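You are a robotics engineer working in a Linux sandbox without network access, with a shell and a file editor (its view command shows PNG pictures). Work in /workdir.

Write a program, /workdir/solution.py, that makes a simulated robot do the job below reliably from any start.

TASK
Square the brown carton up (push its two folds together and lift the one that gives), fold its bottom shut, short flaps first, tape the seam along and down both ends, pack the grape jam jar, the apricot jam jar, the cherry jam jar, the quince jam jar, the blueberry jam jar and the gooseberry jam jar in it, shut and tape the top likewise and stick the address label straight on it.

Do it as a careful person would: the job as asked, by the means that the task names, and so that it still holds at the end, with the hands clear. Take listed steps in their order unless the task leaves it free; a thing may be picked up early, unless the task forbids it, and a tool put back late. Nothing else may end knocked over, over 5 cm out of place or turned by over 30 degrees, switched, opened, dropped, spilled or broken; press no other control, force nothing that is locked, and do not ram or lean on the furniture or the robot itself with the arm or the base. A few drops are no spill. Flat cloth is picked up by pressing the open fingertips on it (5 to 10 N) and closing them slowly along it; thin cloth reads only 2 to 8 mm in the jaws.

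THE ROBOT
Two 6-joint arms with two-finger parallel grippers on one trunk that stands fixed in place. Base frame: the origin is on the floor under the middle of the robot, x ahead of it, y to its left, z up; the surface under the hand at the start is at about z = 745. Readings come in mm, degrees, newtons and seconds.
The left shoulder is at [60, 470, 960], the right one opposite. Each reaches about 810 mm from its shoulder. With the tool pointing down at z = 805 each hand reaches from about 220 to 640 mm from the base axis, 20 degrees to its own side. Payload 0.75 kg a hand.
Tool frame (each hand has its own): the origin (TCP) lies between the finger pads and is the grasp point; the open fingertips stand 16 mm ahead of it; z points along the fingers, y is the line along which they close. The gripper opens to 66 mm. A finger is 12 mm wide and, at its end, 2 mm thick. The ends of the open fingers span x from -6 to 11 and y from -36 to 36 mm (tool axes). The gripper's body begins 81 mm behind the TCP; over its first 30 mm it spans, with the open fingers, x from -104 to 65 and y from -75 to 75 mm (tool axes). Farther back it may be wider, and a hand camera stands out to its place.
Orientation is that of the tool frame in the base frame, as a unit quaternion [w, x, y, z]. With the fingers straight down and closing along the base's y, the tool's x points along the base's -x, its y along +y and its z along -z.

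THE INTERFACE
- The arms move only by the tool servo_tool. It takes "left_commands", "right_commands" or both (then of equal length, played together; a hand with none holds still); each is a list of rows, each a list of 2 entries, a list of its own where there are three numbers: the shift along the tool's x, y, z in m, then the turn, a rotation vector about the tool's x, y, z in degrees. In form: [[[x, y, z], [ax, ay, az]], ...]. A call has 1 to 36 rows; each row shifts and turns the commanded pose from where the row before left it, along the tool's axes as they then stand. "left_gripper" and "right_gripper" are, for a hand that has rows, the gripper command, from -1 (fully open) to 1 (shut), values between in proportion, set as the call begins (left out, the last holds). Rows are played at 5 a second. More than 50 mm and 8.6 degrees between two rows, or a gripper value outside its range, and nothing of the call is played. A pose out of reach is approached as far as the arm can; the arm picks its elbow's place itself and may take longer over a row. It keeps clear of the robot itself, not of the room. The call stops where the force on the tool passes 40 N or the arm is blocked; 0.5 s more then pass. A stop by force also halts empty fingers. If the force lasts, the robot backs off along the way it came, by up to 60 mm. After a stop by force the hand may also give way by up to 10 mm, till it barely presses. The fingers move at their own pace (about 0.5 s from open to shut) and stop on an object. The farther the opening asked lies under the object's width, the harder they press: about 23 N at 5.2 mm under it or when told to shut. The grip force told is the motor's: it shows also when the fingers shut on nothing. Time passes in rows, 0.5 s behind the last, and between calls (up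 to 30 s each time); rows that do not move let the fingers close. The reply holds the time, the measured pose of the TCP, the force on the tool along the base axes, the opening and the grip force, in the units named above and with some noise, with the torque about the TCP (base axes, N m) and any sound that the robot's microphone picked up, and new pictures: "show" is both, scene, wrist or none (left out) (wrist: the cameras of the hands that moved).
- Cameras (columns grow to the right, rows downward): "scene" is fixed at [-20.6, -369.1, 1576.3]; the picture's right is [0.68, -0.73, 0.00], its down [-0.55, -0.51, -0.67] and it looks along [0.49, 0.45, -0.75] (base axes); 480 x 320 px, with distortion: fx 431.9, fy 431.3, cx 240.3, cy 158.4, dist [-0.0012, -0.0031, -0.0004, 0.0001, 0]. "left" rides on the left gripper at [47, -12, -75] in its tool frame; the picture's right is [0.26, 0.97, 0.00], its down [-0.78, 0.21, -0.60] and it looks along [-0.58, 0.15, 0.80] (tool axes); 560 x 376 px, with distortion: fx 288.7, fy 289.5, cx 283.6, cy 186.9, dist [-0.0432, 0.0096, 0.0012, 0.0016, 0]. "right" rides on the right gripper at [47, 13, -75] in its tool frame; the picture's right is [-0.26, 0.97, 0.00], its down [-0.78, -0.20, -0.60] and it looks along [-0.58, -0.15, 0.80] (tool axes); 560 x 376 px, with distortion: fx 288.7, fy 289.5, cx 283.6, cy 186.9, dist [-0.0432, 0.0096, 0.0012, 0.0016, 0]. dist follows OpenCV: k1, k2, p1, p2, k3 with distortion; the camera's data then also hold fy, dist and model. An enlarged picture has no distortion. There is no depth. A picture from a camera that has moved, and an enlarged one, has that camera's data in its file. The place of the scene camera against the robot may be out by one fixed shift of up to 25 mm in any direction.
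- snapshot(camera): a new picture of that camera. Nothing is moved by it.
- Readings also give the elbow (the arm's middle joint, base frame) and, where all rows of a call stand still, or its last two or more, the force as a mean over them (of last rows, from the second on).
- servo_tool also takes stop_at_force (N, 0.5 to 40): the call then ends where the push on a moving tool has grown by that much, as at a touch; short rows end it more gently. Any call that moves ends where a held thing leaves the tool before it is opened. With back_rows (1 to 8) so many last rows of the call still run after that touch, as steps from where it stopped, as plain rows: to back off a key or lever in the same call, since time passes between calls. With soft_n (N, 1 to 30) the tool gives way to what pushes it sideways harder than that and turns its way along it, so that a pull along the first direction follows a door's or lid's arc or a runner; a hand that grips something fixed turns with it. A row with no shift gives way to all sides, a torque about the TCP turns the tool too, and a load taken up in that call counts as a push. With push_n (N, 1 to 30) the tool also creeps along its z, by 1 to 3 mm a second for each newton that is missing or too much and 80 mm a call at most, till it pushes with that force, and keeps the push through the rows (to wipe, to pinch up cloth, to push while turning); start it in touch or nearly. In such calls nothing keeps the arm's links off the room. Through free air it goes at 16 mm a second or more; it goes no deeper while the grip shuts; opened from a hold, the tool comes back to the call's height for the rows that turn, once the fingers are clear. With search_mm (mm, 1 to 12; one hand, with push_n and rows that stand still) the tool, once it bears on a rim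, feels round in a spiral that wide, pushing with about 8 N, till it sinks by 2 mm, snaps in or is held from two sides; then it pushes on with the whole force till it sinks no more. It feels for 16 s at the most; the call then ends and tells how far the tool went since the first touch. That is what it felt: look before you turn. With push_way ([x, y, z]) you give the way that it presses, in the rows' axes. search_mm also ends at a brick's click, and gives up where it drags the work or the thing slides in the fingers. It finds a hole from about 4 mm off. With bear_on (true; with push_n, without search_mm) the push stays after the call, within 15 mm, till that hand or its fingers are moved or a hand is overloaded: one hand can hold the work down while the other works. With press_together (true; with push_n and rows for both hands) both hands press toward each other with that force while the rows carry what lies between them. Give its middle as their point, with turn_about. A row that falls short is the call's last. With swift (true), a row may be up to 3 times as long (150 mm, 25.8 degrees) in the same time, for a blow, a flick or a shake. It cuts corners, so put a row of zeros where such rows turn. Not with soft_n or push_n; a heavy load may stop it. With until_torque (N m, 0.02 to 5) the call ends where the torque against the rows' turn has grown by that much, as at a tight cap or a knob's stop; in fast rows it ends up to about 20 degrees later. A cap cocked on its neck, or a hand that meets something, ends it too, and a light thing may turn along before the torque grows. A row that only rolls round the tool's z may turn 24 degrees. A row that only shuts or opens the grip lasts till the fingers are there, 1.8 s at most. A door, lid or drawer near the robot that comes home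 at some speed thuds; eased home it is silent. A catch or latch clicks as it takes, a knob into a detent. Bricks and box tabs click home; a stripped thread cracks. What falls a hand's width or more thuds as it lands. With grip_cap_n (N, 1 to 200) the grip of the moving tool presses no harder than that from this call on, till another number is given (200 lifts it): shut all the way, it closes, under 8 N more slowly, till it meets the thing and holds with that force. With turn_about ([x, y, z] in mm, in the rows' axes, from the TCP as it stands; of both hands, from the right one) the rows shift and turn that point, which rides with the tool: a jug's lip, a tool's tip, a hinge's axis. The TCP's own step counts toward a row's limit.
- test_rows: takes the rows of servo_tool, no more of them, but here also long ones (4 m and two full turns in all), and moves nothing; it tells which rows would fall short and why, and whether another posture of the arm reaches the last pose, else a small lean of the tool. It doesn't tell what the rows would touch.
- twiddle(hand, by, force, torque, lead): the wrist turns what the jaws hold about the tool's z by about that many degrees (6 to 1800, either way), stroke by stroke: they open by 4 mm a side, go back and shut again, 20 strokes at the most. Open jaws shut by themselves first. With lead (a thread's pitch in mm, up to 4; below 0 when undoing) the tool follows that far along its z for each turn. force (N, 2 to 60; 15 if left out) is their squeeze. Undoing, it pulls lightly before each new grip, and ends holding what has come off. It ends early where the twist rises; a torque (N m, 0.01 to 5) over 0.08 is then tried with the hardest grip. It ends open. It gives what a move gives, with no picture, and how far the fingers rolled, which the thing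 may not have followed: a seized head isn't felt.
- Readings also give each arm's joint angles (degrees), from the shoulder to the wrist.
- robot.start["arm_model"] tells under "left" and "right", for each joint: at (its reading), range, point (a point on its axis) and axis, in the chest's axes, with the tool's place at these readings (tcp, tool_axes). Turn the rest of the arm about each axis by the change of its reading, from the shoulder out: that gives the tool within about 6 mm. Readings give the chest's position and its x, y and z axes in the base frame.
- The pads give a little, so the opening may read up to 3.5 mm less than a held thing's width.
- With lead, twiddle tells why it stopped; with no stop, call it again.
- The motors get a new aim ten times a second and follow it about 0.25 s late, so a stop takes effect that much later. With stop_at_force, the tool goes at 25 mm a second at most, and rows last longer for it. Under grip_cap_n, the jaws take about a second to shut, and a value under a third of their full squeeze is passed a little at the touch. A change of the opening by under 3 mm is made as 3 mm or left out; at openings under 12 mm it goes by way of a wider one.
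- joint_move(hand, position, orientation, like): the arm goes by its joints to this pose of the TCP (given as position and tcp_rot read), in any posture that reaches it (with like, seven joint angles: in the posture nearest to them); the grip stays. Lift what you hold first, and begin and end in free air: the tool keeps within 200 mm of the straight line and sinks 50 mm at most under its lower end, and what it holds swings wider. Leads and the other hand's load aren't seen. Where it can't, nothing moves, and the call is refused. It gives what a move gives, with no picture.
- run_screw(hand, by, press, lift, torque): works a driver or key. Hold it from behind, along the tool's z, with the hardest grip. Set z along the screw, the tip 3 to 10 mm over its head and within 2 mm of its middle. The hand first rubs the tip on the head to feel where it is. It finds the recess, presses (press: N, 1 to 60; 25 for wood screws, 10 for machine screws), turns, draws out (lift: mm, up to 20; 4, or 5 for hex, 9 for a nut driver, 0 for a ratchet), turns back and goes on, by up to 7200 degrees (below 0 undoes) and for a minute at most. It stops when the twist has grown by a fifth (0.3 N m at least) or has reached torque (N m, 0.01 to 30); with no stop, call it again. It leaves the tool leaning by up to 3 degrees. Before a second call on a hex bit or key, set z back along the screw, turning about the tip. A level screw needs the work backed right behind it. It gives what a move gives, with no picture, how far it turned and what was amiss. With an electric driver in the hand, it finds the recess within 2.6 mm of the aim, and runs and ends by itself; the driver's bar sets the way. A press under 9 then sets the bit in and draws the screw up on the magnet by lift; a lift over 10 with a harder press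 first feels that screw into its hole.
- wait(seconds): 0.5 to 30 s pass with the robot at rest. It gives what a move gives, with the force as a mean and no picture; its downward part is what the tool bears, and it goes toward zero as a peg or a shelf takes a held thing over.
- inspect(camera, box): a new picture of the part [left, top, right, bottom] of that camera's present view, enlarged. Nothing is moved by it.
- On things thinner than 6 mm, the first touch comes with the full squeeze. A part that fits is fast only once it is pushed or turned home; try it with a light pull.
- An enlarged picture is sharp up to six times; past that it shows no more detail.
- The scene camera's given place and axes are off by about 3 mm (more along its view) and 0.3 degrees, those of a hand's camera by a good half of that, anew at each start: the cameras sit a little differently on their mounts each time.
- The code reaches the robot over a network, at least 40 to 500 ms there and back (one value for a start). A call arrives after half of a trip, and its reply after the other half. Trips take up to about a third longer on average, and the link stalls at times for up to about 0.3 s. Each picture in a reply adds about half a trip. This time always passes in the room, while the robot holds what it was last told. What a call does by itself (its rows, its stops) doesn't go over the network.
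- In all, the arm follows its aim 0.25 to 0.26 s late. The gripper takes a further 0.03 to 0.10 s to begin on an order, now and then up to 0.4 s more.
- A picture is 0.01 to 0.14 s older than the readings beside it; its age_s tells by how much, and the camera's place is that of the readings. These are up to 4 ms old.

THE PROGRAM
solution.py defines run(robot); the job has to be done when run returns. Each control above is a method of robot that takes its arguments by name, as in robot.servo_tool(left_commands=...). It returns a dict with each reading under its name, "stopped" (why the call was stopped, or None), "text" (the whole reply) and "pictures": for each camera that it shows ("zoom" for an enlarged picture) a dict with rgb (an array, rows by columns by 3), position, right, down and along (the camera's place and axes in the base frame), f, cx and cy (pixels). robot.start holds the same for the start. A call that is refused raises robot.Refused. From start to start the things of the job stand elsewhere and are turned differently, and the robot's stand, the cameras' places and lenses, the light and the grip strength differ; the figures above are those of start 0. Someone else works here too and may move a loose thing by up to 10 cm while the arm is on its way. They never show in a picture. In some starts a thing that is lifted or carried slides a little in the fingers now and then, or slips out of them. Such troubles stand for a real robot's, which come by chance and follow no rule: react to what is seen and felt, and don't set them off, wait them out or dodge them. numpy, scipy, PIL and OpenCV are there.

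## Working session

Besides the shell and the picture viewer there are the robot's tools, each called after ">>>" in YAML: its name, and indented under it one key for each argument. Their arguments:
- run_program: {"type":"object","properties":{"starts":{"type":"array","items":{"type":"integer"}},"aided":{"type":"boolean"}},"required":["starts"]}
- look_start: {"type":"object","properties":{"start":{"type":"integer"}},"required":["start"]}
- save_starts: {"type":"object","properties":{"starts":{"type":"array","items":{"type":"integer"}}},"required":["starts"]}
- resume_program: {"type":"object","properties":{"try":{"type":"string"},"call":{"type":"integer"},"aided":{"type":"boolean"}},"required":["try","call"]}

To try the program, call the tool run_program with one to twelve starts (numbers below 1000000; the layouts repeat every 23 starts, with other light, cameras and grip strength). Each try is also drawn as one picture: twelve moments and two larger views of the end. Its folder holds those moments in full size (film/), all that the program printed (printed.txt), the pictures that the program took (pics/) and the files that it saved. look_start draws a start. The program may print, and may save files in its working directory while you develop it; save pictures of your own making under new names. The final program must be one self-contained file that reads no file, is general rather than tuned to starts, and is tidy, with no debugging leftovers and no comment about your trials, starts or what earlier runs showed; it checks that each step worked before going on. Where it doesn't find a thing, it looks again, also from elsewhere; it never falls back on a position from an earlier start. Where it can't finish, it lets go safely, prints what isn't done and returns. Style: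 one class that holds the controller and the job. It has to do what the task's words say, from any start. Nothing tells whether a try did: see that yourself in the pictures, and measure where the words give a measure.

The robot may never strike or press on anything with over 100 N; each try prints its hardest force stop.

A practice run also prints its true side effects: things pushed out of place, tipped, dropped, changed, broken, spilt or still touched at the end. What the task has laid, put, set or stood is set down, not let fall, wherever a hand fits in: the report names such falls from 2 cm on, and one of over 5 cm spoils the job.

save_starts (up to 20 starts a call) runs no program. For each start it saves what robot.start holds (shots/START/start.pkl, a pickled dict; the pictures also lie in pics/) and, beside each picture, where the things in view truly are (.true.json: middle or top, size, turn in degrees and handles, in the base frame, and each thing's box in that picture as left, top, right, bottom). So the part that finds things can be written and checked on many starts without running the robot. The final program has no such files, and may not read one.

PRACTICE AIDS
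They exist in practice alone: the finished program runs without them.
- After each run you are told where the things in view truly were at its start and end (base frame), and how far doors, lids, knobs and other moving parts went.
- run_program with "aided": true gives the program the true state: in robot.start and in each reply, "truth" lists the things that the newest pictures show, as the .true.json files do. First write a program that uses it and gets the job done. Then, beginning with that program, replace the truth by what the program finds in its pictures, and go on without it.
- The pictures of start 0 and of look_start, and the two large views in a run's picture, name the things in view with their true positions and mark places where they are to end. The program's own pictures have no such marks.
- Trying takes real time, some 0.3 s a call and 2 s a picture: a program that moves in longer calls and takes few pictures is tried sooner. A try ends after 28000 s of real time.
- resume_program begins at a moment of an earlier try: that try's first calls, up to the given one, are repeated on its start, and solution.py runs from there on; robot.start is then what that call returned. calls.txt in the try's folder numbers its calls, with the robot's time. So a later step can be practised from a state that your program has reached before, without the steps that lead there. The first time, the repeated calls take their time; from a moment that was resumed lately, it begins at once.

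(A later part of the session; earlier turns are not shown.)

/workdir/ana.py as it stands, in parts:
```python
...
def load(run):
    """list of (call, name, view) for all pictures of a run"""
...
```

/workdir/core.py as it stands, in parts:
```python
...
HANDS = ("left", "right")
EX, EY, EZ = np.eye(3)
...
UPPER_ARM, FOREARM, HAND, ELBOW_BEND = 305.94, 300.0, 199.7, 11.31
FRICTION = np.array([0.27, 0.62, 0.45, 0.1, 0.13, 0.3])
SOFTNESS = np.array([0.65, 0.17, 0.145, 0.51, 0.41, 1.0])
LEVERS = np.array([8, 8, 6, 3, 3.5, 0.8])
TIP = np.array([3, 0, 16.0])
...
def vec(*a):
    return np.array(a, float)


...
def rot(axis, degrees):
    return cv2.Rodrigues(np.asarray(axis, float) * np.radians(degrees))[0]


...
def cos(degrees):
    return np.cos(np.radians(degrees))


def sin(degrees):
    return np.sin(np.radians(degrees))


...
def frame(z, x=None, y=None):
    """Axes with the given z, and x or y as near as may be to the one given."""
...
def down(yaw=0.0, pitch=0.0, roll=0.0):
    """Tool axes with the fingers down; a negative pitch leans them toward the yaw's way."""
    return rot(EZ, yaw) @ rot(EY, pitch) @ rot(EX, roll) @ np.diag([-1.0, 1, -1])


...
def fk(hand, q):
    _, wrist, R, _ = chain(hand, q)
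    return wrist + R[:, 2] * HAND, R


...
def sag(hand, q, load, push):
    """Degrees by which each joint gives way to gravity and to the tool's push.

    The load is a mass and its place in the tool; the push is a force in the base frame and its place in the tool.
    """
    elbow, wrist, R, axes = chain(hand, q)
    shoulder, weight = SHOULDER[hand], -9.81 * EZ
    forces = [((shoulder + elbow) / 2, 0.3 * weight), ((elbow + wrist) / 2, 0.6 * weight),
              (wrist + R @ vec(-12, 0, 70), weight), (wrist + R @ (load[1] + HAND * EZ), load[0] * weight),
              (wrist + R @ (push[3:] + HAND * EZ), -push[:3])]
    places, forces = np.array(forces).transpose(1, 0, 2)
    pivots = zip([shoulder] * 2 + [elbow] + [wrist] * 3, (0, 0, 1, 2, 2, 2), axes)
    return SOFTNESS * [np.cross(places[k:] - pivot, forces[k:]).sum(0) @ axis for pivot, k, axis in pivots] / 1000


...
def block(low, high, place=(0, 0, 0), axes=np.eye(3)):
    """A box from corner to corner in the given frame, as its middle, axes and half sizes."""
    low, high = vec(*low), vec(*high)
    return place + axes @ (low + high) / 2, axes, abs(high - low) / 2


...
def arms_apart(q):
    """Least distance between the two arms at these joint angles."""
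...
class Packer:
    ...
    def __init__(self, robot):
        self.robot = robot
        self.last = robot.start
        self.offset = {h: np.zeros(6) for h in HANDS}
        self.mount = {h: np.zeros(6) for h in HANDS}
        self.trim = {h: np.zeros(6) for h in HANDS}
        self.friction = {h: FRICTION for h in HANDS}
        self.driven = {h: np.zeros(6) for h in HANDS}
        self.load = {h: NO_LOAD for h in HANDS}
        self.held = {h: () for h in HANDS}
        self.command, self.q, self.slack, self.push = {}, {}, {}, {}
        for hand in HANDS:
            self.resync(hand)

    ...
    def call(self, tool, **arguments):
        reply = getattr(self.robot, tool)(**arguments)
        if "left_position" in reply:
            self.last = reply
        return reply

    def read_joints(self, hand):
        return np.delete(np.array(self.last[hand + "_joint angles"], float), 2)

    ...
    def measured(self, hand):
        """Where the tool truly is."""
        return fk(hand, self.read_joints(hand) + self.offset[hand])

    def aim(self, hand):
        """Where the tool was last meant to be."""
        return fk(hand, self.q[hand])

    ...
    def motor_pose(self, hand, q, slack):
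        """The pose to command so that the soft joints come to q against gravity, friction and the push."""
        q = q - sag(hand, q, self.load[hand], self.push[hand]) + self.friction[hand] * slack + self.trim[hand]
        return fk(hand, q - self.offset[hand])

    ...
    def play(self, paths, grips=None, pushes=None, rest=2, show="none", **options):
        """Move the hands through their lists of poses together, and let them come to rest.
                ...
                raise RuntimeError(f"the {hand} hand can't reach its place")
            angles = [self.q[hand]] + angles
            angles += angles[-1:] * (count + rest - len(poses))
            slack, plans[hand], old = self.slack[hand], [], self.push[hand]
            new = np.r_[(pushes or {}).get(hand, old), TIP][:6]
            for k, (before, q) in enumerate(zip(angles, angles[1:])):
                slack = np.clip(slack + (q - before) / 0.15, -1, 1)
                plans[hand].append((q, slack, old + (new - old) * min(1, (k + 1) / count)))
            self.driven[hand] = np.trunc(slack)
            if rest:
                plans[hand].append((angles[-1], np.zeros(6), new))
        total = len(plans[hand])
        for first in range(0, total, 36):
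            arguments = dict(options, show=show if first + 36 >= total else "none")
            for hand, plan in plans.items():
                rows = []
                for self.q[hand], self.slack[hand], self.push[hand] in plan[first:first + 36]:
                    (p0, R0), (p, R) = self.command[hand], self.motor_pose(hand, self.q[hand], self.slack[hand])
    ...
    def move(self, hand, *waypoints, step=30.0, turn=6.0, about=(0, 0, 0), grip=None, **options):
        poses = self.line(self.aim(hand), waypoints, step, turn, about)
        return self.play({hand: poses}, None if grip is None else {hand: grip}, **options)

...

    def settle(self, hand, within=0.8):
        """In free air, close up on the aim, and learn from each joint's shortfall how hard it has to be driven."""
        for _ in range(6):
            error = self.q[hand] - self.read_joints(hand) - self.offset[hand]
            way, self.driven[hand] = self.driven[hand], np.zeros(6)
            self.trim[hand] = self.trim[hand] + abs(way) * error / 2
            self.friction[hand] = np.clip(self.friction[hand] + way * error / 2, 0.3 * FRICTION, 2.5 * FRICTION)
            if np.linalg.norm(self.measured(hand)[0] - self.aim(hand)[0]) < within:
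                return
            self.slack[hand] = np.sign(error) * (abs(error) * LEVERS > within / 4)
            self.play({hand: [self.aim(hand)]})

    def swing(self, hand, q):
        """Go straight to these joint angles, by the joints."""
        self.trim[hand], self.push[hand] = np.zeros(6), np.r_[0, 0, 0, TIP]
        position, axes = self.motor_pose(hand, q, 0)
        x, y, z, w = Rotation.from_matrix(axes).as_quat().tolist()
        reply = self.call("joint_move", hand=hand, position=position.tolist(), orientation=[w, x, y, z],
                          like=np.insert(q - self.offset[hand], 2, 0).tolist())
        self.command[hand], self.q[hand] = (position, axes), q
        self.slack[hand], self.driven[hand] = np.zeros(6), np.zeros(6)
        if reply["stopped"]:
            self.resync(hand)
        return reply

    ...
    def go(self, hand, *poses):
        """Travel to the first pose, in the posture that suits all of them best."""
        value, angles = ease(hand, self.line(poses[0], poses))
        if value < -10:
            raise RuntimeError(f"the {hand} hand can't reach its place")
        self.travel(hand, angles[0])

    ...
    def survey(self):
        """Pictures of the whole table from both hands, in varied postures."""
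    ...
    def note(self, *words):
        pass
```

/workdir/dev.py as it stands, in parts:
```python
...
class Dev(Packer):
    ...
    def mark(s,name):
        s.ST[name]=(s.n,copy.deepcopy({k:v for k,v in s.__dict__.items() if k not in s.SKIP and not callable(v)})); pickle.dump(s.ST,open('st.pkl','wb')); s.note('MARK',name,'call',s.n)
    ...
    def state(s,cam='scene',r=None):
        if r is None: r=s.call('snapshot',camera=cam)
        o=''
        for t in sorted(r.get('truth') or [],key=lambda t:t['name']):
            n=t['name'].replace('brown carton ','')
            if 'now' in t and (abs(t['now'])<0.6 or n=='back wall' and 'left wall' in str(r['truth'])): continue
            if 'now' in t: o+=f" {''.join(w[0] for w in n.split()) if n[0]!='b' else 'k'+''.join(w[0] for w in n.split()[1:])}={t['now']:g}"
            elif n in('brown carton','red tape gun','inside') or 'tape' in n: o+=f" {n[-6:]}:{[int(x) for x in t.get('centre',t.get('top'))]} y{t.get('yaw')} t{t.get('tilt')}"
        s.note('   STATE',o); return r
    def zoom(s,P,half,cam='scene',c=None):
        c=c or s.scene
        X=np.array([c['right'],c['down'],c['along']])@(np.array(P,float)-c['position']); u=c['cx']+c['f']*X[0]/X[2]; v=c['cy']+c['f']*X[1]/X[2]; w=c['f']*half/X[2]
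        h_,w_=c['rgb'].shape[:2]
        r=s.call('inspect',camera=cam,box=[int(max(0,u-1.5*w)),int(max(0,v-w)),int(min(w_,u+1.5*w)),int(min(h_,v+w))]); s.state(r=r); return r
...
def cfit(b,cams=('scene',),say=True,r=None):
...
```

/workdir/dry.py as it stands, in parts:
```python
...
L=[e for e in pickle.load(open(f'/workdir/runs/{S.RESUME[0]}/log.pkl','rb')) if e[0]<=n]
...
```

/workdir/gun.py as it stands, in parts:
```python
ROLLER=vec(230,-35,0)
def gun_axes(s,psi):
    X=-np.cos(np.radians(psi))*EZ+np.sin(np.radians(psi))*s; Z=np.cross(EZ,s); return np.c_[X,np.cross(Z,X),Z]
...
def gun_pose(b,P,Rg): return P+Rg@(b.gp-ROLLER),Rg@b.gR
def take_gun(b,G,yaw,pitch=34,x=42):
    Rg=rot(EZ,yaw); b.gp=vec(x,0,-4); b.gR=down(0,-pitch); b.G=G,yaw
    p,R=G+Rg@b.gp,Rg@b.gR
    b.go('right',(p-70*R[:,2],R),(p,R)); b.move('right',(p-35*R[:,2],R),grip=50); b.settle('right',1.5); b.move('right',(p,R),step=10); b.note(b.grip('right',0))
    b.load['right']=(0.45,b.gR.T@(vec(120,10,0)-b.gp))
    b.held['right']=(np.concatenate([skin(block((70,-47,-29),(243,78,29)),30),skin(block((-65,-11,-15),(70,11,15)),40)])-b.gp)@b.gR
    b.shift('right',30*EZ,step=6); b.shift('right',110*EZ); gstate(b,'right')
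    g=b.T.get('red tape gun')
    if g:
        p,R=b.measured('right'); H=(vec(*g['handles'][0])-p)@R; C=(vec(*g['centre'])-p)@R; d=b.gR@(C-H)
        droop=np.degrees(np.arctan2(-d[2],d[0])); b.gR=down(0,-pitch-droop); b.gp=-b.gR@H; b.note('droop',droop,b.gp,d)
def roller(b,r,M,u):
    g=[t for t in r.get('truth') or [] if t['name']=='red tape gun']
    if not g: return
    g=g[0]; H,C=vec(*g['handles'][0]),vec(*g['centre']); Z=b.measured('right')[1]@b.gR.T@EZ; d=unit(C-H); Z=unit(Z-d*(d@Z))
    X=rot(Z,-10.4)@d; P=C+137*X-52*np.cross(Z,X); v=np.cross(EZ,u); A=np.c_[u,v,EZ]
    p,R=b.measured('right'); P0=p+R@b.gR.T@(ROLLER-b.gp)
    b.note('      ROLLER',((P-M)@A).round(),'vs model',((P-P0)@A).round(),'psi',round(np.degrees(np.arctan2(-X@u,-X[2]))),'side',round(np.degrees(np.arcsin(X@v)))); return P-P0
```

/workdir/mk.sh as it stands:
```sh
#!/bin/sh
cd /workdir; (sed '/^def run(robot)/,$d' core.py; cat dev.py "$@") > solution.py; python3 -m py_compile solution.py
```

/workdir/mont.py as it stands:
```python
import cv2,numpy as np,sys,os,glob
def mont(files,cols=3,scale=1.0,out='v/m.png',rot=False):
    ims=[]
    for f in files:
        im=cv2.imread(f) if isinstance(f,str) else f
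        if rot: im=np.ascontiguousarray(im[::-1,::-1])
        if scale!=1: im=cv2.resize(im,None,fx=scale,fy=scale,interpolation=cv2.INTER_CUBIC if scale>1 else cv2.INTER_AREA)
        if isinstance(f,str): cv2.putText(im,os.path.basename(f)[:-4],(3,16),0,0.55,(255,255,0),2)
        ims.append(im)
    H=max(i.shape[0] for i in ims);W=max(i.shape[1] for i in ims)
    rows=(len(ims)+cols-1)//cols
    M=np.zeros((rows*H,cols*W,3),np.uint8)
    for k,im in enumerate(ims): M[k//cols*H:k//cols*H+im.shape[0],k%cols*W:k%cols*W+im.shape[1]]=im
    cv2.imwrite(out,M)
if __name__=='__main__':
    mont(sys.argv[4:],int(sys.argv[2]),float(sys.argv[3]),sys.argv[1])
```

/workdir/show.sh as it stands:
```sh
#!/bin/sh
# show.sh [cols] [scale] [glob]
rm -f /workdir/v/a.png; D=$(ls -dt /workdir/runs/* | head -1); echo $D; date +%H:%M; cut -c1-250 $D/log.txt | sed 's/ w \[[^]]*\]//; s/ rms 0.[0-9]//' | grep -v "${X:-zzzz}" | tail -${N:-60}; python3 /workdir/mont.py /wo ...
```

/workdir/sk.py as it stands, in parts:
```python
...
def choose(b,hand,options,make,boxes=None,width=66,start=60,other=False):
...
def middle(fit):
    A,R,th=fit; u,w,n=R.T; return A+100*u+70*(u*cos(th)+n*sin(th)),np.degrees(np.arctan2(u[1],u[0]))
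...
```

```bash
cd /workdir
python3 - <<'E'
s=open('core.py').read()
s=s.replace('''FRICTION = np.array([0.27, 0.62, 0.45, 0.1, 0.13, 0.3])
SOFTNESS = np.array([0.65, 0.17, 0.145, 0.51, 0.41, 1.0])''','''FRICTION = np.array([0.245, 0.19, 0.41, 0.09, 0.09, 0.26])
FRICTION_OF_LOAD = np.array([0, 0.37, 0, 0, 0, 0])
SOFTNESS = np.array([0.65, 0.169, 0.144, 0.58, 0.412, 0.93])''')
s=s.replace('''0.3 * weight), ((elbow + wrist) / 2, 0.6 * weight),
              (wrist + R @ vec(-12, 0, 70), weight),''','''0.55 * weight), ((elbow + wrist) / 2, 0.78 * weight),
              (wrist + R @ vec(-9, 0, 95), 0.87 * weight),''')
s=s.replace('''        self.trim = {h: np.zeros(6) for h in HANDS}
        self.friction = {h: FRICTION for h in HANDS}
        self.driven = {h: np.zeros(6) for h in HANDS}
''','')
s=s.replace('''        q = q - sag(hand, q, self.load[hand], self.push[hand]) + self.friction[hand] * slack + self.trim[hand]
        return fk(hand, q - self.offset[hand])''','''        give = sag(hand, q, self.load[hand], self.push[hand])
        return fk(hand, q - give + (FRICTION + FRICTION_OF_LOAD * abs(give)) * slack - self.offset[hand])''')
s=s.replace("            self.driven[hand] = np.trunc(slack)\n","")
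old=s[s.index("    def settle("):s.index("    def swing(")]
s=s.replace(old,'''    def settle(self, hand, within=1.2):
        """In free air, close up on the aim."""
        for _ in range(5):
            if np.linalg.norm(self.measured(hand)[0] - self.aim(hand)[0]) < within:
                return
            error = self.q[hand] - self.read_joints(hand) - self.offset[hand]
            self.slack[hand] = np.sign(error) * (abs(error) * LEVERS > within / 4)
            self.play({hand: [self.aim(hand)]})

''')
s=s.replace("        self.trim[hand], self.push[hand] = np.zeros(6), np.r_[0, 0, 0, TIP]\n","        self.push[hand] = np.r_[0, 0, 0, TIP]\n")
s=s.replace("        self.command[hand], self.q[hand] = (position, axes), q\n        self.slack[hand], self.driven[hand] = np.zeros(6), np.zeros(6)\n","        self.command[hand], self.q[hand], self.slack[hand] = (position, axes), q, np.zeros(6)\n")
open('core.py','w').write(s)
s=open('gun.py').read().replace("(0.45,b.gR.T@(vec(120,10,0)-b.gp))","(0.62,b.gR.T@(vec(109,28,0)-b.gp))")
s+='''def true_right(b):
    o=vec(-1.71,.34,-.31,2.94,1.56,3.67); b.q['right']=b.q['right']+o-b.offset['right']; b.offset['right']=o
    b.gp=vec(47.5,0,-3); b.gR=down(0,-39.7); b.load['right']=(0.62,b.gR.T@(vec(109,28,0)-b.gp))
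def taper(b):
    u=b.u; cfit(b); T=middle(b.fit)[0]+52*EZ; ab=b.gR.T@(ROLLER-b.gp)
    at=lambda a,z,psi,v=0:gun_pose(b,T+a*u+z*EZ+v*np.cross(EZ,u),gun_axes(-u,psi))
    def mv(*L,step=6,F=None,pic=None,**k):
        r=b.move('right',*[at(*a) for a in L],step=step,turn=3,about=ab,pushes=None if F is None else {'right':np.r_[F[0]*u+F[1]*EZ,ab]},**k)
        r=b.zoom(T+L[-1][0]*u*0.8-10*EZ,95) if pic else b.call('snapshot',camera='scene'); roller(b,r,T,u)
    return T,u,np.cross(EZ,u),at,mv
'''
open('gun.py','w').write(s)
s=open('dev.py').read()
s=s.replace("elif n in('brown carton','red tape gun','inside') or 'tape' in n:","elif n in('brown carton',) or 'tape' in n and 'gun' not in n:")
open('dev.py','w').write(s)
E
cat > e27.py <<'E'
RESUME=('063_start4','a')
def job(b):
    true_right(b); T,u,v,at,mv=taper(b); p=-19
    mv((135,30,p),(135,-42,p),step=15)
    mv((118,-42,p),step=3); mv((115,-42,p),step=3,F=(-3,0),pic=1)
    mv((115,-25,p)); mv((115,-8,p),pic=1); mv((114,3,p),(109,11,p),F=(-1.5,0)); mv((100,13,p),(90,12,p),F=(0,-6),pic=1)
    mv((10,12,-22),pic=1); b.note(arms_apart(b.q)); b.mark('b')
    b.move('left',(b.aim('left')[0]+30*EZ,None),(b.aim('left')[0]+40*EZ+70*v-30*u,None),pushes={'left':0*EZ},step=12)
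    def hold(z,al,lean,cam,az):
        R=rot(EZ,az)@frame(-v*sin(lean)-EZ*cos(lean),y=cam*u); return T+al*u+52*v+(z+6*sin(lean))*EZ-R@TIP,R
    o=choose(b,'left',[(al,l,c,az) for al in (0,-30) for l in (45,55) for az in (0,15) for c in (1,-1)],lambda *o:[hold(40,*o),hold(0,*o)],other=True)
    b.extra=[block((-104,-74,-170),(104,74,2),T,rot(EZ,-30)),block((-60,-30,0),(110,30,300),T,rot(EZ,-30))]
    b.go('left',hold(30,*o),hold(0,*o)); b.move('left',hold(-2,*o),step=6,pushes={'left':-14*EZ}); b.mark('c')
    mv((-90,12,-35),pic=1); b.mark('d')
    mv((-103,12,-42),(-112,7,-48),(-115,-4,-52),F=(1.5,-1),step=4); mv((-115,-25,-54),F=(3,0)); mv((-115,-50,-54),pic=1); b.mark('e')
    for p in (-46,-38,-30): mv((-115,-50,p))
    b.zoom(T-90*u,100)
E
./mk.sh sk.py gun.py e27.py && python3 dry.py | sed 's/ *ROLLER[^;]*;//g'
```

```text
dry ok
 28.156621778601544 ; choose left 12.0 (0, 45, 1, 0) ; 
```

>>> resume_program:
  try: "063_start4"
  call: 157
  aided: true

```text
start 4: the program ran to its end; ended at 434 s after 37 calls; force stops 0; side effects: jam carton back bottom is still touched; jam tape gun is still touched; picture: runs/067_start4/film.png
truly, at the start (base frame, mm): grape jam jar middle [544.0, 383.0, 783.0], turned 126.0 degrees; brown carton inside top [317.0, -5.0, 818.0], turned 0.0 degrees; apricot jam jar middle [503.0, 463.0, 783.0], turned 104.0 degrees; cherry jam jar middle [467.0, 342.0, 783.0], turned 138.0 degrees; quince jam jar middle [425.0, 422.0, 783.0], turned 113.0 degrees; blueberry jam jar middle [389.0, 301.0, 783.0], turned 118.0 degrees; gooseberry jam jar middle [347.0, 381.0, 783.0], turned 130.0 degrees; address label middle [443.0, -176.0, 820.0], turned -87.0 degrees; brown carton left wall middle [286.0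, 37.0, 753.0], turned to 2.0 degrees (shut 90.0, open 0.0); brown carton left bottom flap middle [287.0, -43.0, 753.0], turned to 0.0 degrees (shut 90.0, open 0.0); brown carton left top flap middle [286.0, 116.0, 753.0], turned to 0.0 degrees (shut 90.0, open 0.0); brown carton front bottom flap middle [317.0, -47.0, 747.0], turned to 0.0 degrees (shut 90.0, open 0.0); brown carton front top flap middle [316.0, 121.0, 747.0], turned to 0.0 degrees (shut 90.0, open 0.0); brown carton back wall middle [456.0, 38.0, 756.0], turned to 178.0 degrees (shut 90.0, open 0.0); brown carton back bottom flap middle [457.0, -46.0, 756.0], turned to 0.0 degrees (shut 90.0, open 0.0); brown carton back top flap middle [456.0, 121.0, 756.0], turned to 0.0 degrees (shut 90.0, open 0.0)
truly, at the end (base frame, mm): brown carton middle [300.0, -27.0, 864.0], turned -30.0 degrees; grape jam jar middle [544.0, 383.0, 783.0], turned 126.0 degrees; brown carton inside top [335.0, 36.0, 906.0], turned -30.0 degrees; apricot jam jar middle [503.0, 463.0, 783.0], turned 104.0 degrees; cherry jam jar middle [467.0, 342.0, 783.0], turned 138.0 degrees; quince jam jar middle [425.0, 422.0, 783.0], turned 113.0 degrees; blueberry jam jar middle [389.0, 301.0, 783.0], turned 118.0 degrees; gooseberry jam jar middle [347.0, 381.0, 783.0], turned 130.0 degrees; address label middle [443.0, -176.0, 820.0], turned -87.0 degrees; brown carton back bottom flap middle [348.0, 71.0, 917.0], turned to 82.2 degrees (shut 90.0, open 0.0); brown carton back wall middle [365.0, 101.0, 864.0], turned to 87.4 degrees (shut 90.0, open 0.0); red tape gun middle [204.0, 113.0, 1018.0], turned -29.0 degrees; brown carton left bottom flap middle [276.0, 71.0, 909.0], turned to 89.5 degrees (shut 90.0, open 0.0);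 brown carton front bottom flap middle [317.0, 3.0, 923.0], turned to 71.6 degrees (shut 90.0, open 0.0); brown carton right bottom flap middle [389.0, 3.0, 909.0], turned to 89.1 degrees (shut 90.0, open 0.0); brown carton left wall middle [244.0, 88.0, 864.0], turned to 92.6 degrees (shut 90.0, open 0.0)
truly, parts that move: brown carton left wall turns from 90 (shut) to 0 (open) degrees: 2 at the start, 2 to 92.6 on the way, 92.6 at the end; brown carton left bottom flap turns from 90 (shut) to 0 (open) degrees: 0 at the start, 0 to 89.7 on the way, 89.5 at the end; brown carton left top flap turns from 90 (shut) to 0 (open) degrees: 0 at the start, -1.3 to 0 on the way, -1.3 at the end; brown carton front bottom flap turns from 90 (shut) to 0 (open) degrees: 0 at the start, 0 to 89.9 on the way, 71.6 at the end; brown carton front top flap turns from 90 (shut) to 0 (open) degrees: 0 at the start, 0 to 3.4 on the way, 3.3 at the end; brown carton back wall turns from 90 (shut) to 0 (open) degrees: 178 at the start, 87.4 to 178 on the way, 87.4 at the end; brown carton back bottom flap turns from 90 (shut) to 0 (open) degrees: 0 at the start, 0 to 90 on the way, 82.2 at the end; brown carton back top flap turns from 90 (shut) to 0 (open) degrees: 0 at the start, 0 to 0 on the way, 0 at the end
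```

```bash
cd /workdir && N=60 K=8 ./show.sh 4 0.75 | sed 's/ lbf.*//'
```

```text
/workdir/runs/067_start4
04:26
   FIT A [205.6  30.9 864. ] u [-29.6  -0.1] th 88.5 kb=89 fb=89 ft=3 lb=90 lt=-1 rb=90 
159 play t366 |r [427 -11 1057] e[2.6 -0.4 -0.4] r0 F[2 4 -5] w22
      ROLLER [138.   5. -37.] vs model [1. 4. 5.] psi -19 side 0
161 play t370 |r [411 -2 1058] e[1.5 0.3 0.1] r0 F[2 3 -5] w22
      ROLLER [120.   6. -37.] vs model [1. 4. 5.] psi -19 side 1
163 play t372 |r [406 2 1058] e[-1.1 2.3 0.2] r0 F[4 4 -3] w22
   STATE  carton:[291, -19, 864] y-29.0 t90 kbf=89.3 fbf=88.9 ftf=2.9
      ROLLER [113.   7. -37.] vs model [0. 4. 5.] psi -19 side 1
165 play t375 |r [405 1 1071] e[-1.6 1.9 -3.3] r0 F[4 3 -3] w22
      ROLLER [113.   6. -22.] vs model [1. 6. 6.] psi -19 side 1
167 play t377 |r [404 2 1090] e[-2.9 2.3 -1.7] r0 F[5 4 -2] w22
   STATE  carton:[291, -20, 864] y-30.0 t90 kbf=89 fbf=88.6 ftf=2.9
      ROLLER [111.   5.  -5.] vs model [1. 5. 5.] psi -19 side 1
169 play t380 |r [396 6 1109] e[-5.3 3.7 -2.1] r1 F[0 0 -7] w22
      ROLLER [103.   5.  14.] vs model [2. 4. 5.] psi -19 side 1
171 play t383 |r [388 11 1110] e[3.2 -1.4 -2.1] r0 F[2 2 0] w22
   STATE  carton:[292, -20, 864] y-30.0 t90 kbf=89.3 fbf=89 ftf=2.9
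      ROLLER [95.  3. 15.] vs model [1. 3. 5.] psi -19 side 0
173 play t388 |r [309 57 1108] e[0.8 -0.3 -2.3] r1 F[-1 -3 -4] w22
   STATE  carton:[292, -20, 864] y-30.0 t90 kbf=90 fbf=89.9 ftf=2.8
      ROLLER [10.  2. 14.] vs model [-0.  4.  4.] psi -22 side 0
28.2481351340002
MARK b call 174
175 play t392 |l [267 159 971] e[0.3 -1 2.3] r0 F[1 0 -1] w66 [heard: rip]
choose left 12.0 (0, 45, 1, 0)
176 swing t395 |l [215 191 1146] e[1.6 -0.1 -4.3] r1 F[1 0 -5] w66
177 swing t397 |l [420 538 1257] e[-1.1 -1.4 -1.3] r0 F[-5 2 -4] w66
178 swing t401 |l [361 97 968] e[0.9 2.2 4.1] r1 F[-6 5 0] w66
179 play t404 |l [360 98 928] e[0.1 3.1 -3.4] r1 F[0 2 7] w66
MARK c call 179
180 play t410 |r [189 128 1097] e[1.8 -0.3 -0.6] r0 F[0 -1 -2] w22
   STATE  carton:[291, -20, 864] y-30.0 t90 kbf=88.9 fbf=88.7
      ROLLER [-89.   2.  14.] vs model [-1.  1.  3.] psi -35 side 1
MARK d call 181
182 play t417 |r [126 164 1057] e[0.8 0.4 5.4] r0 F[-3 9 0] w22 [heard: snap, rip]
      ROLLER [-114.    2.    4.] vs model [0. 0. 3.] psi -52 side 1
184 play t420 |r [121 167 1026] e[-0.3 0.5 -0.8] r1 F[-6 14 -3] w22
      ROLLER [-120.    0.  -26.] vs model [-4. -0.  1.] psi -53 side 0
186 play t423 |r [121 166 1002] e[0.1 -0.2 1 ] r1 F[-3 3 -4] w22
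   STATE  carton:[291, -22, 864] y-30.0 t90 kbf=83.8 fbf=52.8
      ROLLER [-122.   -1.  -51.] vs model [-6. -0. -1.] psi -52 side 0
MARK e call 187
188 play t426 |r [138 156 1017] e[-0.3 -0.3 -0.3] r0 F[-4 5 -5] w22
      ROLLER [-119.   -1.  -50.] vs model [-5. -1.  0.] psi -45 side 0
190 play t429 |r [156 146 1034] e[-1.6 1.2 2.5] r1 F[-4 8 -3] w22
      ROLLER [-122.    2.  -47.] vs model [-6.  0.  0.] psi -37 side 1
192 play t432 |r [174 134 1047] e[-4 0.9 5.3] r1 F[-3 1 -4] w22
      ROLLER [-124.    0.  -43.] vs model [-5. -1.  2.] psi -28 side 1
   STATE  carton:[300, -27, 864] y-30.0 t90 kbf=82.2 fbf=71.6
```

View /workdir/v/a.png

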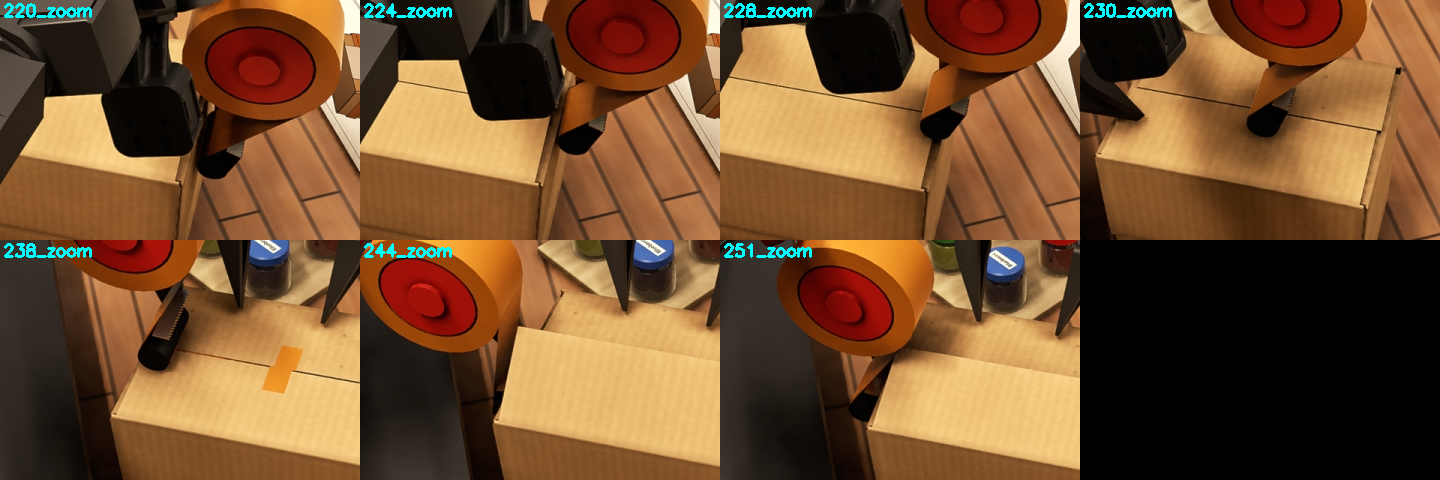

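```bash
cd /workdir && cat > e27.py <<'E'
RESUME=('067_start4','x')
RESUME=('063_start4','a')
def job(b):
    true_right(b); T,u,v,at,mv=taper(b); p=-19; T-=4*EZ+4*v
    mv((135,30,p),(135,-30,p),step=15)
    mv((118,-30,p),step=3)
    for F in (3,4.5,6,7.5,9,11):
        mv((114,-30,p),(114,-30,p),step=3,F=(-F,0))
        if 'heard' in b.last: break
    b.note('F',F); mv((114,-30,p),pic=1); b.mark('w')
    mv((114,-18,p),step=3); mv((114,-8,p),step=3,pic=1); mv((114,0,p),step=3); mv((112,6,p),step=3,F=(-0.7*F,-0.7*F),pic=1);  mv((105,11,p),(100,12,p),step=3,F=(-2,-12),pic=1)
    for a,F in ((75,12),(50,9),(25,6)): mv((a,12,p),F=(0,-F),pic=1)
E
./mk.sh sk.py gun.py e27.py && python3 dry.py | sed 's/ *ROLLER[^;]*;//g'
```

```text
dry ok
 F 11 ; 
```

>>> resume_program:
  try: "063_start4"
  call: 157
  aided: true

```text
start 4: the program ran to its end; ended at 412 s after 35 calls; force stops 0; side effects: jam carton back bottom is still touched; jam carton front bottom is still touched; jam tape gun is still touched; picture: runs/068_start4/film.png
truly, at the start (base frame, mm): grape jam jar middle [544.0, 383.0, 783.0], turned 126.0 degrees; brown carton inside top [317.0, -5.0, 818.0], turned 0.0 degrees; apricot jam jar middle [503.0, 463.0, 783.0], turned 104.0 degrees; cherry jam jar middle [467.0, 342.0, 783.0], turned 138.0 degrees; quince jam jar middle [425.0, 422.0, 783.0], turned 113.0 degrees; blueberry jam jar middle [389.0, 301.0, 783.0], turned 118.0 degrees; gooseberry jam jar middle [347.0, 381.0, 783.0], turned 130.0 degrees; address label middle [443.0, -176.0, 820.0], turned -87.0 degrees; brown carton left wall middle [286.0, 37.0, 753.0], turned to 2.0 degrees (shut 90.0, open 0.0); brown carton left bottom flap middle [287.0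, -43.0, 753.0], turned to 0.0 degrees (shut 90.0, open 0.0); brown carton left top flap middle [286.0, 116.0, 753.0], turned to 0.0 degrees (shut 90.0, open 0.0); brown carton front bottom flap middle [317.0, -47.0, 747.0], turned to 0.0 degrees (shut 90.0, open 0.0); brown carton front top flap middle [316.0, 121.0, 747.0], turned to 0.0 degrees (shut 90.0, open 0.0); brown carton back wall middle [456.0, 38.0, 756.0], turned to 178.0 degrees (shut 90.0, open 0.0); brown carton back bottom flap middle [457.0, -46.0, 756.0], turned to 0.0 degrees (shut 90.0, open 0.0); brown carton back top flap middle [456.0, 121.0, 756.0], turned to 0.0 degrees (shut 90.0, open 0.0)
truly, at the end (base frame, mm): brown carton middle [283.0, -12.0, 872.0], turned -28.0 degrees; grape jam jar middle [544.0, 383.0, 783.0], turned 126.0 degrees; brown carton inside top [314.0, 53.0, 914.0], turned -28.0 degrees; cherry jam jar middle [467.0, 342.0, 783.0], turned 138.0 degrees; blueberry jam jar middle [389.0, 301.0, 783.0], turned 118.0 degrees; gooseberry jam jar middle [347.0, 381.0, 783.0], turned 130.0 degrees; address label middle [443.0, -176.0, 820.0], turned -87.0 degrees; brown carton left bottom flap middle [257.0, 83.0, 910.0], turned to 89.7 degrees (shut 90.0, open 0.0); brown carton left wall middle [229.0, 98.0, 863.0], turned to 88.6 degrees (shut 90.0, open 0.0); red tape gun middle [389.0, 2.0, 1071.0], turned -30.0 degrees; brown carton front bottom flap middle [297.0, 21.0, 920.0], turned to 89.3 degrees (shut 90.0, open 0.0); brown carton back bottom flap middle [333.0, 84.0, 920.0], turned to 90.0 degrees (shut 90.0, open 0.0); brown carton back wall middle [354.0, 113.0, 872.0], turned to 91.4 degrees (shut 90.0, open 0.0); brown carton right bottom flap middle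 [374.0, 22.0, 922.0], turned to 89.7 degrees (shut 90.0, open 0.0); brown carton left top flap middle [235.0, 95.0, 783.0], turned to -1.3 degrees (shut 90.0, open 0.0); brown carton front top flap middle [291.0, -14.0, 788.0], turned to 2.8 degrees (shut 90.0, open 0.0)
truly, parts that move: brown carton left wall turns from 90 (shut) to 0 (open) degrees: 2 at the start, 2 to 88.7 on the way, 88.6 at the end; brown carton left bottom flap turns from 90 (shut) to 0 (open) degrees: 0 at the start, 0 to 89.7 on the way, 89.7 at the end; brown carton left top flap turns from 90 (shut) to 0 (open) degrees: 0 at the start, -1.3 to 0 on the way, -1.3 at the end; brown carton front bottom flap turns from 90 (shut) to 0 (open) degrees: 0 at the start, 0 to 89.4 on the way, 89.3 at the end; brown carton front top flap turns from 90 (shut) to 0 (open) degrees: 0 at the start, 0 to 3.4 on the way, 2.8 at the end; brown carton back wall turns from 90 (shut) to 0 (open) degrees: 178 at the start, 91.3 to 178 on the way, 91.4 at the end; brown carton back bottom flap turns from 90 (shut) to 0 (open) degrees: 0 at the start, 0 to 90 on the way, 90 at the end; brown carton back top flap turns from 90 (shut) to 0 (open) degrees: 0 at the start, 0 to 0 on the way, 0 at the end
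```

```bash
cd /workdir && N=60 K=7 ./show.sh 4 0.75 | sed 's/ lbf.*//; s/vs model.*psi/psi/'
```

```text
/workdir/runs/068_start4
04:29
   FIT A [205.6  30.9 864. ] u [-29.6  -0.1] th 88.5 kb=89 fb=89 ft=3 lb=90 lt=-1 rb=90 
159 play t366 |r [424 -16 1064] e[1.8 -1.7 -1.3] r1 F[1 2 -4] w22
      ROLLER [137.   4. -25.] psi -19 side 0
161 play t370 |r [408 -6 1065] e[1 -0.5 -0.9] r0 F[2 4 -4] w22
      ROLLER [120.   4. -26.] psi -19 side 0
163 play t372 |r [402 -1 1065] e[-1.7 2.2 -1.2] r0 F[6 5 -2] w22
      ROLLER [113.   4. -26.] psi -19 side 0
165 play t375 |r [402 -1 1066] e[-1.8 2.5 0.4] r0 F[4 3 -3] w22
      ROLLER [112.   7. -25.] psi -19 side 1
167 play t377 |r [401 0 1066] e[-2.8 3.4 0.6] r0 F[5 3 -4] w22
      ROLLER [112.   8. -25.] psi -19 side 1
169 play t380 |r [400 0 1066] e[-3.5 4 0.6] r1 F[5 -1 -4] w22
      ROLLER [111.   8. -24.] psi -20 side 1
171 play t382 |r [398 2 1067] e[-5.6 6 1.4] r1 F[5 -2 -5] w22
      ROLLER [111.   7. -23.] psi -20 side 1
173 play t385 |r [390 9 1067] e[-14.3 12.2 1.7] r2 F[4 -2 -6] w22 [heard: rip]
      ROLLER [101.  11. -23.] psi -21 side 2
F 11
175 play t387 |r [390 9 1067] e[-14.3 12.2 1.7] r2 F[4 -3 -5] w22
   STATE  carton:[285, -12, 871] y-28.0 t90 kbf=90 fbf=89.4 ftf=2
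      ROLLER [101.  11. -23.] psi -21 side 2
MARK w call 176
177 play t390 |r [388 8 1076] e[-16.1 11.4 -2.1] r2 F[7 0 -4] w22 [heard: rip]
      ROLLER [ 99.   9. -15.] psi -20 side 2
179 play t393 |r [387 9 1085] e[-17.1 12 -2.8] r2 F[7 3 -3] w22
   STATE  carton:[285, -12, 871] y-28.0 t90 kbf=90 fbf=89.4 ftf=2
      ROLLER [98.  9. -6.] psi -20 side 2
181 play t396 |r [387 9 1095] e[-17.3 12.9 -1 ] r2 F[7 3 -1] w22 [heard: rip]
      ROLLER [98. 10.  4.] psi -21 side 2
183 play t399 |r [385 8 1094] e[-17.2 10.2 -8 ] r2 F[-1 -6 -6] w22
   STATE  carton:[285, -12, 871] y-28.0 t90 kbf=90 fbf=89.3 ftf=2
      ROLLER [98.  6.  3.] psi -21 side 2
185 play t402 |r [386 5 1095] e[-5.9 1 -13.3] r2 F[-3 -8 -6] w22
   STATE  carton:[285, -12, 871] y-28.0 t90 kbf=90 fbf=89.3 ftf=2
      ROLLER [98.  1.  3.] psi -20 side 1
187 play t405 |r [381 7 1095] e[10.9 -9.6 -13.2] r3 F[0 -7 -5] w22
   STATE  carton:[285, -12, 871] y-28.0 t90 kbf=90 fbf=89.2 ftf=2
      ROLLER [99. -3.  4.] psi -22 side 0
189 play t408 |r [372 14 1096] e[23.5 -14.8 -11.5] r4 F[4 -5 -5] w22
   STATE  carton:[285, -12, 871] y-28.0 t90 kbf=90 fbf=89.3 ftf=2.1
      ROLLER [96. -0.  7.] psi -25 side 0
191 play t411 |r [356 23 1100] e[29.2 -18 -8.1] r4 F[3 -11 -10] w24
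   STATE  carton:[284, -12, 872] y-28.0 t90 kbf=90 fbf=89.3 ftf=2.8
      ROLLER [96.  1. 15.] psi -30 side 0
```

View /workdir/v/a.png

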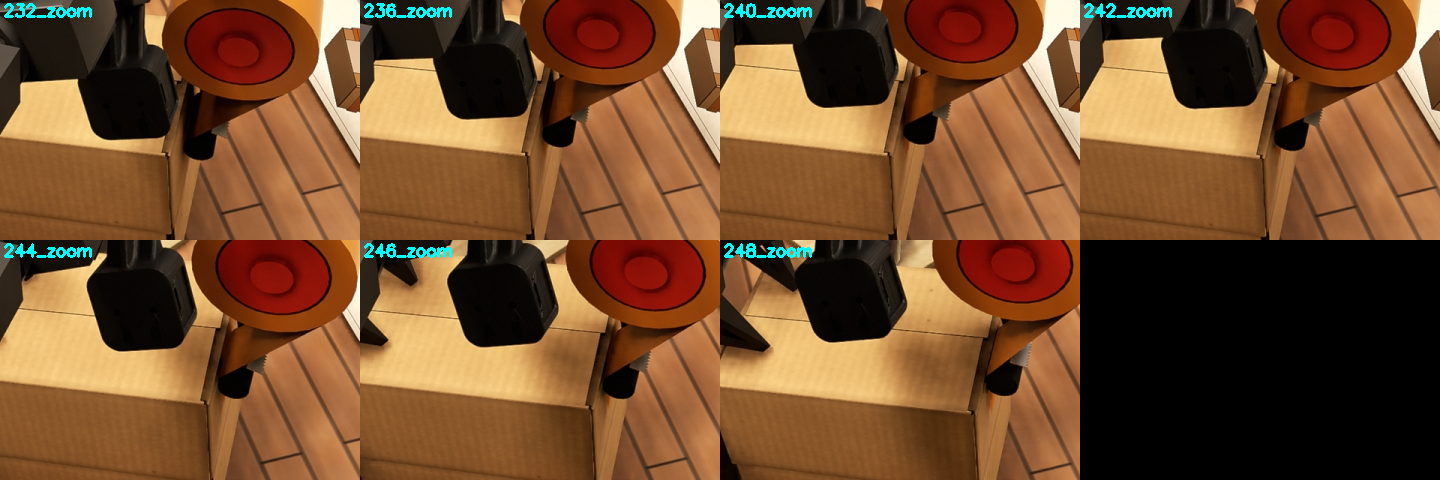

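```bash
cd /workdir && cat > e27.py <<'E'
RESUME=('063_start4','a')
def job(b):
    true_right(b); T,u,v,at,mv=taper(b); p=-18; T-=4*EZ+4*v
    b.move('left',b.aim('left'),b.aim('left'),pushes={'left':-30*EZ})
    mv((135,30,p),(135,-38,p),step=15)
    mv((118,-38,p),step=3); a=112; z=-38
    def force(): return b.push['right'][:3]@-u+(b.measured('right')[0]-b.aim('right')[0])@u/3.6-0.65
    for F in (3,4,5,6,7,8,9):
        mv((a,z,p),(a,z,p),step=3,F=(-F,0)); h1='heard' in b.last; f1=force()
        mv((a,z+10,p),step=3); z+=10; b.note('F',F,round(f1,1),round(force(),1))
        a+=(b.measured('right')[0]-b.aim('right')[0])@u
        if any('heard' in e[3] for e in b.LOG[-4:]): break
        if z>-20: z=-38; mv((a,z,p),F=(-1,0))
    mv((a,z,p),pic=1); b.mark('w')
    mv((a,-8,p),step=3,pic=1); mv((a,2,p),step=3,pic=1); mv((a-2,9,p),step=3,pic=1); mv((a-8,14,p),(a-14,14,p),step=3,F=(-2,-5),pic=1)
    for a,F in ((75,15),(50,11),(25,7)): mv((a,12,p),F=(0,-F),pic=1)
E
./mk.sh sk.py gun.py e27.py
```

```text
(no output)
```

>>> resume_program:
  try: "063_start4"
  call: 157
  aided: true

```text
start 4: the program ran to its end; ended at 420 s after 40 calls; force stops 0; side effects: jam carton back bottom is still touched; jam carton front bottom is still touched; jam tape gun is still touched; picture: runs/069_start4/film.png
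truly, at the start (base frame, mm): grape jam jar middle [544.0, 383.0, 783.0], turned 126.0 degrees; brown carton inside top [317.0, -5.0, 818.0], turned 0.0 degrees; apricot jam jar middle [503.0, 463.0, 783.0], turned 104.0 degrees; cherry jam jar middle [467.0, 342.0, 783.0], turned 138.0 degrees; quince jam jar middle [425.0, 422.0, 783.0], turned 113.0 degrees; blueberry jam jar middle [389.0, 301.0, 783.0], turned 118.0 degrees; gooseberry jam jar middle [347.0, 381.0, 783.0], turned 130.0 degrees; address label middle [443.0, -176.0, 820.0], turned -87.0 degrees; brown carton left wall middle [286.0, 37.0, 753.0], turned to 2.0 degrees (shut 90.0, open 0.0); brown carton left bottom flap middle [287.0, -43.0, 753.0], turned to 0.0 degrees (shut 90.0, open 0.0); brown carton left top flap middle [286.0, 116.0, 753.0], turned to 0.0 degrees (shut 90.0, open 0.0); brown carton front bottom flap middle [317.0, -47.0, 747.0], turned to 0.0 degrees (shut 90.0, open 0.0); brown carton front top flap middle [316.0, 121.0, 747.0], turned to 0.0 degrees (shut 90.0, open 0.0); brown carton back wall middle [456.0, 38.0, 756.0], turned to 178.0 degrees (shut 90.0, open 0.0); brown carton back bottom flap middle [457.0, -46.0, 756.0], turned to 0.0 degrees (shut 90.0, open 0.0); brown carton back top flap middle [456.0, 121.0, 756.0], turned to 0.0 degrees (shut 90.0, open 0.0)
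truly, at the end (base frame, mm): brown carton middle [292.0, -18.0, 864.0], turned -29.0 degrees; grape jam jar middle [544.0, 383.0, 783.0], turned 126.0 degrees; brown carton inside top [327.0, 45.0, 906.0], turned -29.0 degrees; quince jam jar middle [425.0, 422.0, 783.0], turned 113.0 degrees; blueberry jam jar middle [389.0, 301.0, 783.0], turned 118.0 degrees; gooseberry jam jar middle [347.0, 381.0, 783.0], turned 130.0 degrees; address label middle [443.0, -176.0, 820.0], turned -87.0 degrees; brown carton left bottom flap middle [270.0, 76.0, 908.0], turned to 90.0 degrees (shut 90.0, open 0.0); brown carton left wall middle [240.0, 94.0, 864.0], turned to 88.5 degrees (shut 90.0, open 0.0); red tape gun middle [358.0, 23.0, 1076.0], turned -30.0 degrees; brown carton front bottom flap middle [309.0, 13.0, 912.0], turned to 90.3 degrees (shut 90.0, open 0.0); brown carton back bottom flap middle [348.0, 74.0, 912.0], turned to 90.3 degrees (shut 90.0, open 0.0); brown carton back wall middle [365.0, 105.0, 864.0], turned to 91.5 degrees (shut 90.0, open 0.0); brown carton left top flap middle [239.0, 94.0, 784.0], turned to -1.2 degrees (shut 90.0, open 0.0); brown carton right bottom flap middle [387.0, 12.0, 908.0], turned to 90.0 degrees (shut 90.0, open 0.0); brown carton front top flap middle [292.0, -17.0, 780.0], turned to 1.9 degrees (shut 90.0, open 0.0)
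truly, parts that move: brown carton left wall turns from 90 (shut) to 0 (open) degrees: 2 at the start, 2 to 88.5 on the way, 88.5 at the end; brown carton left bottom flap turns from 90 (shut) to 0 (open) degrees: 0 at the start, 0 to 90 on the way, 90 at the end; brown carton left top flap turns from 90 (shut) to 0 (open) degrees: 0 at the start, -1.3 to 0 on the way, -1.2 at the end; brown carton front bottom flap turns from 90 (shut) to 0 (open) degrees: 0 at the start, 0 to 90.3 on the way, 90.3 at the end; brown carton front top flap turns from 90 (shut) to 0 (open) degrees: 0 at the start, 0 to 3.4 on the way, 1.9 at the end; brown carton back wall turns from 90 (shut) to 0 (open) degrees: 178 at the start, 91.5 to 178 on the way, 91.5 at the end; brown carton back bottom flap turns from 90 (shut) to 0 (open) degrees: 0 at the start, 0 to 90.3 on the way, 90.3 at the end; brown carton back top flap turns from 90 (shut) to 0 (open) degrees: 0 at the start, 0 to 0 on the way, 0 at the end
```

```bash
cd /workdir && N=70 K=8 ./show.sh 4 0.75 | sed 's/ lbf.*//; s/vs model.*psi/psi/; s/ftf.*//' | tr '\n' '~' | sed 's/~ *ROLLER/ R/g; s/~ *STATE/ S/g' | tr '~' '\n'
```

```text
/workdir/runs/069_start4
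04:32
   FIT A [205.6  30.9 864. ] u [-29.6  -0.1] th 88.5 kb=89 fb=89 ft=3 lb=90 lt=-1 rb=90 
159 play t364 |l [258 85 927] e[0.6 0.1 -1.6] r0 F[1 -1 18] w66
160 play t368 |r [428 -16 1058] e[2.8 -0.7 0.3] r0 F[6 7 -1] w22 R [139.   6. -33.] psi -18 side 1
162 play t371 |r [410 -7 1057] e[0 0.4 -1.1] r0 F[-2 -1 -7] w22 R [118.   5. -33.] psi -18 side 0
164 play t374 |r [406 -3 1057] e[0.6 1 -0.9] r0 F[4 4 -3] w22 R [116.   6. -33.] psi -19 side 1
166 play t377 |r [404 -3 1066] e[-0.8 0.8 -2.5] r1 F[3 -1 -7] w22 R [112.   4. -25.] psi -18 side 1
F 3 2.3 2.0
168 play t380 |r [402 -2 1066] e[-2 1.4 -2.4] r1 F[0 -3 -7] w22 R [111.   4. -25.] psi -18 side 1
170 play t382 |r [403 0 1078] e[-0.9 3.3 -0.4] r0 F[7 6 -2] w22 R [110.   7. -14.] psi -18 side 1
F 4 2.7 2.7
172 play t385 |r [404 -3 1060] e[2 -0.4 1.3] r0 F[3 3 -4] w22 R [115.   5. -32.] psi -19 side 0
174 play t388 |r [405 -2 1060] e[2.5 0.1 1.5] r0 F[6 1 -3] w22 R [112.   6. -31.] psi -18 side 1
176 play t391 |r [400 -1 1067] e[-1.8 1.8 -1.6] r1 F[4 -2 -7] w22 R [109.   5. -24.] psi -19 side 1
F 5 4.9 3.7
178 play t393 |r [399 0 1067] e[-1.1 1.5 -1 ] r0 F[3 2 -3] w22 [heard: rip] R [109.   4. -24.] psi -19 side 0
180 play t396 |r [396 2 1075] e[-3.5 2.7 -3.2] r1 F[5 -1 -4] w22 R [108.   4. -15.] psi -20 side 1
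F 6 4.9 4.1
182 play t399 |r [395 3 1077] e[-1.4 2.3 -1.5] r1 F[3 -2 -6] w22 S  carton:[287, -16, 868] y-29.0 t90 kbf=90.3 fbf=90.3  R [106.   5. -14.] psi -20 side 1
MARK w call 183
184 play t402 |r [392 4 1086] e[-3.8 3.1 -1.7] r1 F[5 0 -3] w22 S  carton:[286, -15, 869] y-29.0 t90 kbf=90.3 fbf=90.3  R [103.   6.  -4.] psi -20 side 1
186 play t404 |r [392 5 1095] e[-4.2 3.7 -2.8] r1 F[5 -1 -6] w22 S  carton:[286, -14, 870] y-29.0 t90 kbf=90.3 fbf=90.3  R [102.   4.   4.] psi -20 side 1
188 play t407 |r [391 5 1101] e[-3.5 3.3 -4 ] r1 F[5 -1 -4] w22 S  carton:[285, -14, 870] y-29.0 t90 kbf=90.3 fbf=90.3  R [101.   4.  11.] psi -20 side 1
190 play t410 |r [390 5 1106] e[6 -3.6 -4.6] r1 F[0 -5 -6] w22 [heard: rip] S  carton:[292, -19, 864] y-29.0 t90 kbf=90.3 fbf=90.3  R [104.   4.  15.] psi -21 side 1
192 play t413 |r [388 3 1101] e[15.3 -11.7 -7.1] r3 F[4 -1 4] w22 S  carton:[292, -19, 864] y-29.0 t90 kbf=90.3 fbf=90.3  R [106.  -1.  11.] psi -22 side 0
194 play t416 |r [374 12 1100] e[23 -15.4 -8.2] r3 F[5 -1 1] w23 S  carton:[292, -18, 864] y-29.0 t90 kbf=90.3 fbf=90.3  R [104.  -2.  11.] psi -26 side -1
196 play t419 |r [332 40 1110] e[1.7 0.1 2 ] r0 F[2 5 4] w22 [heard: rip] S  carton:[292, -18, 864] y-29.0 t90 kbf=90.3 fbf=90.3  R [30.  3. 18.] psi -19 side 0
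```

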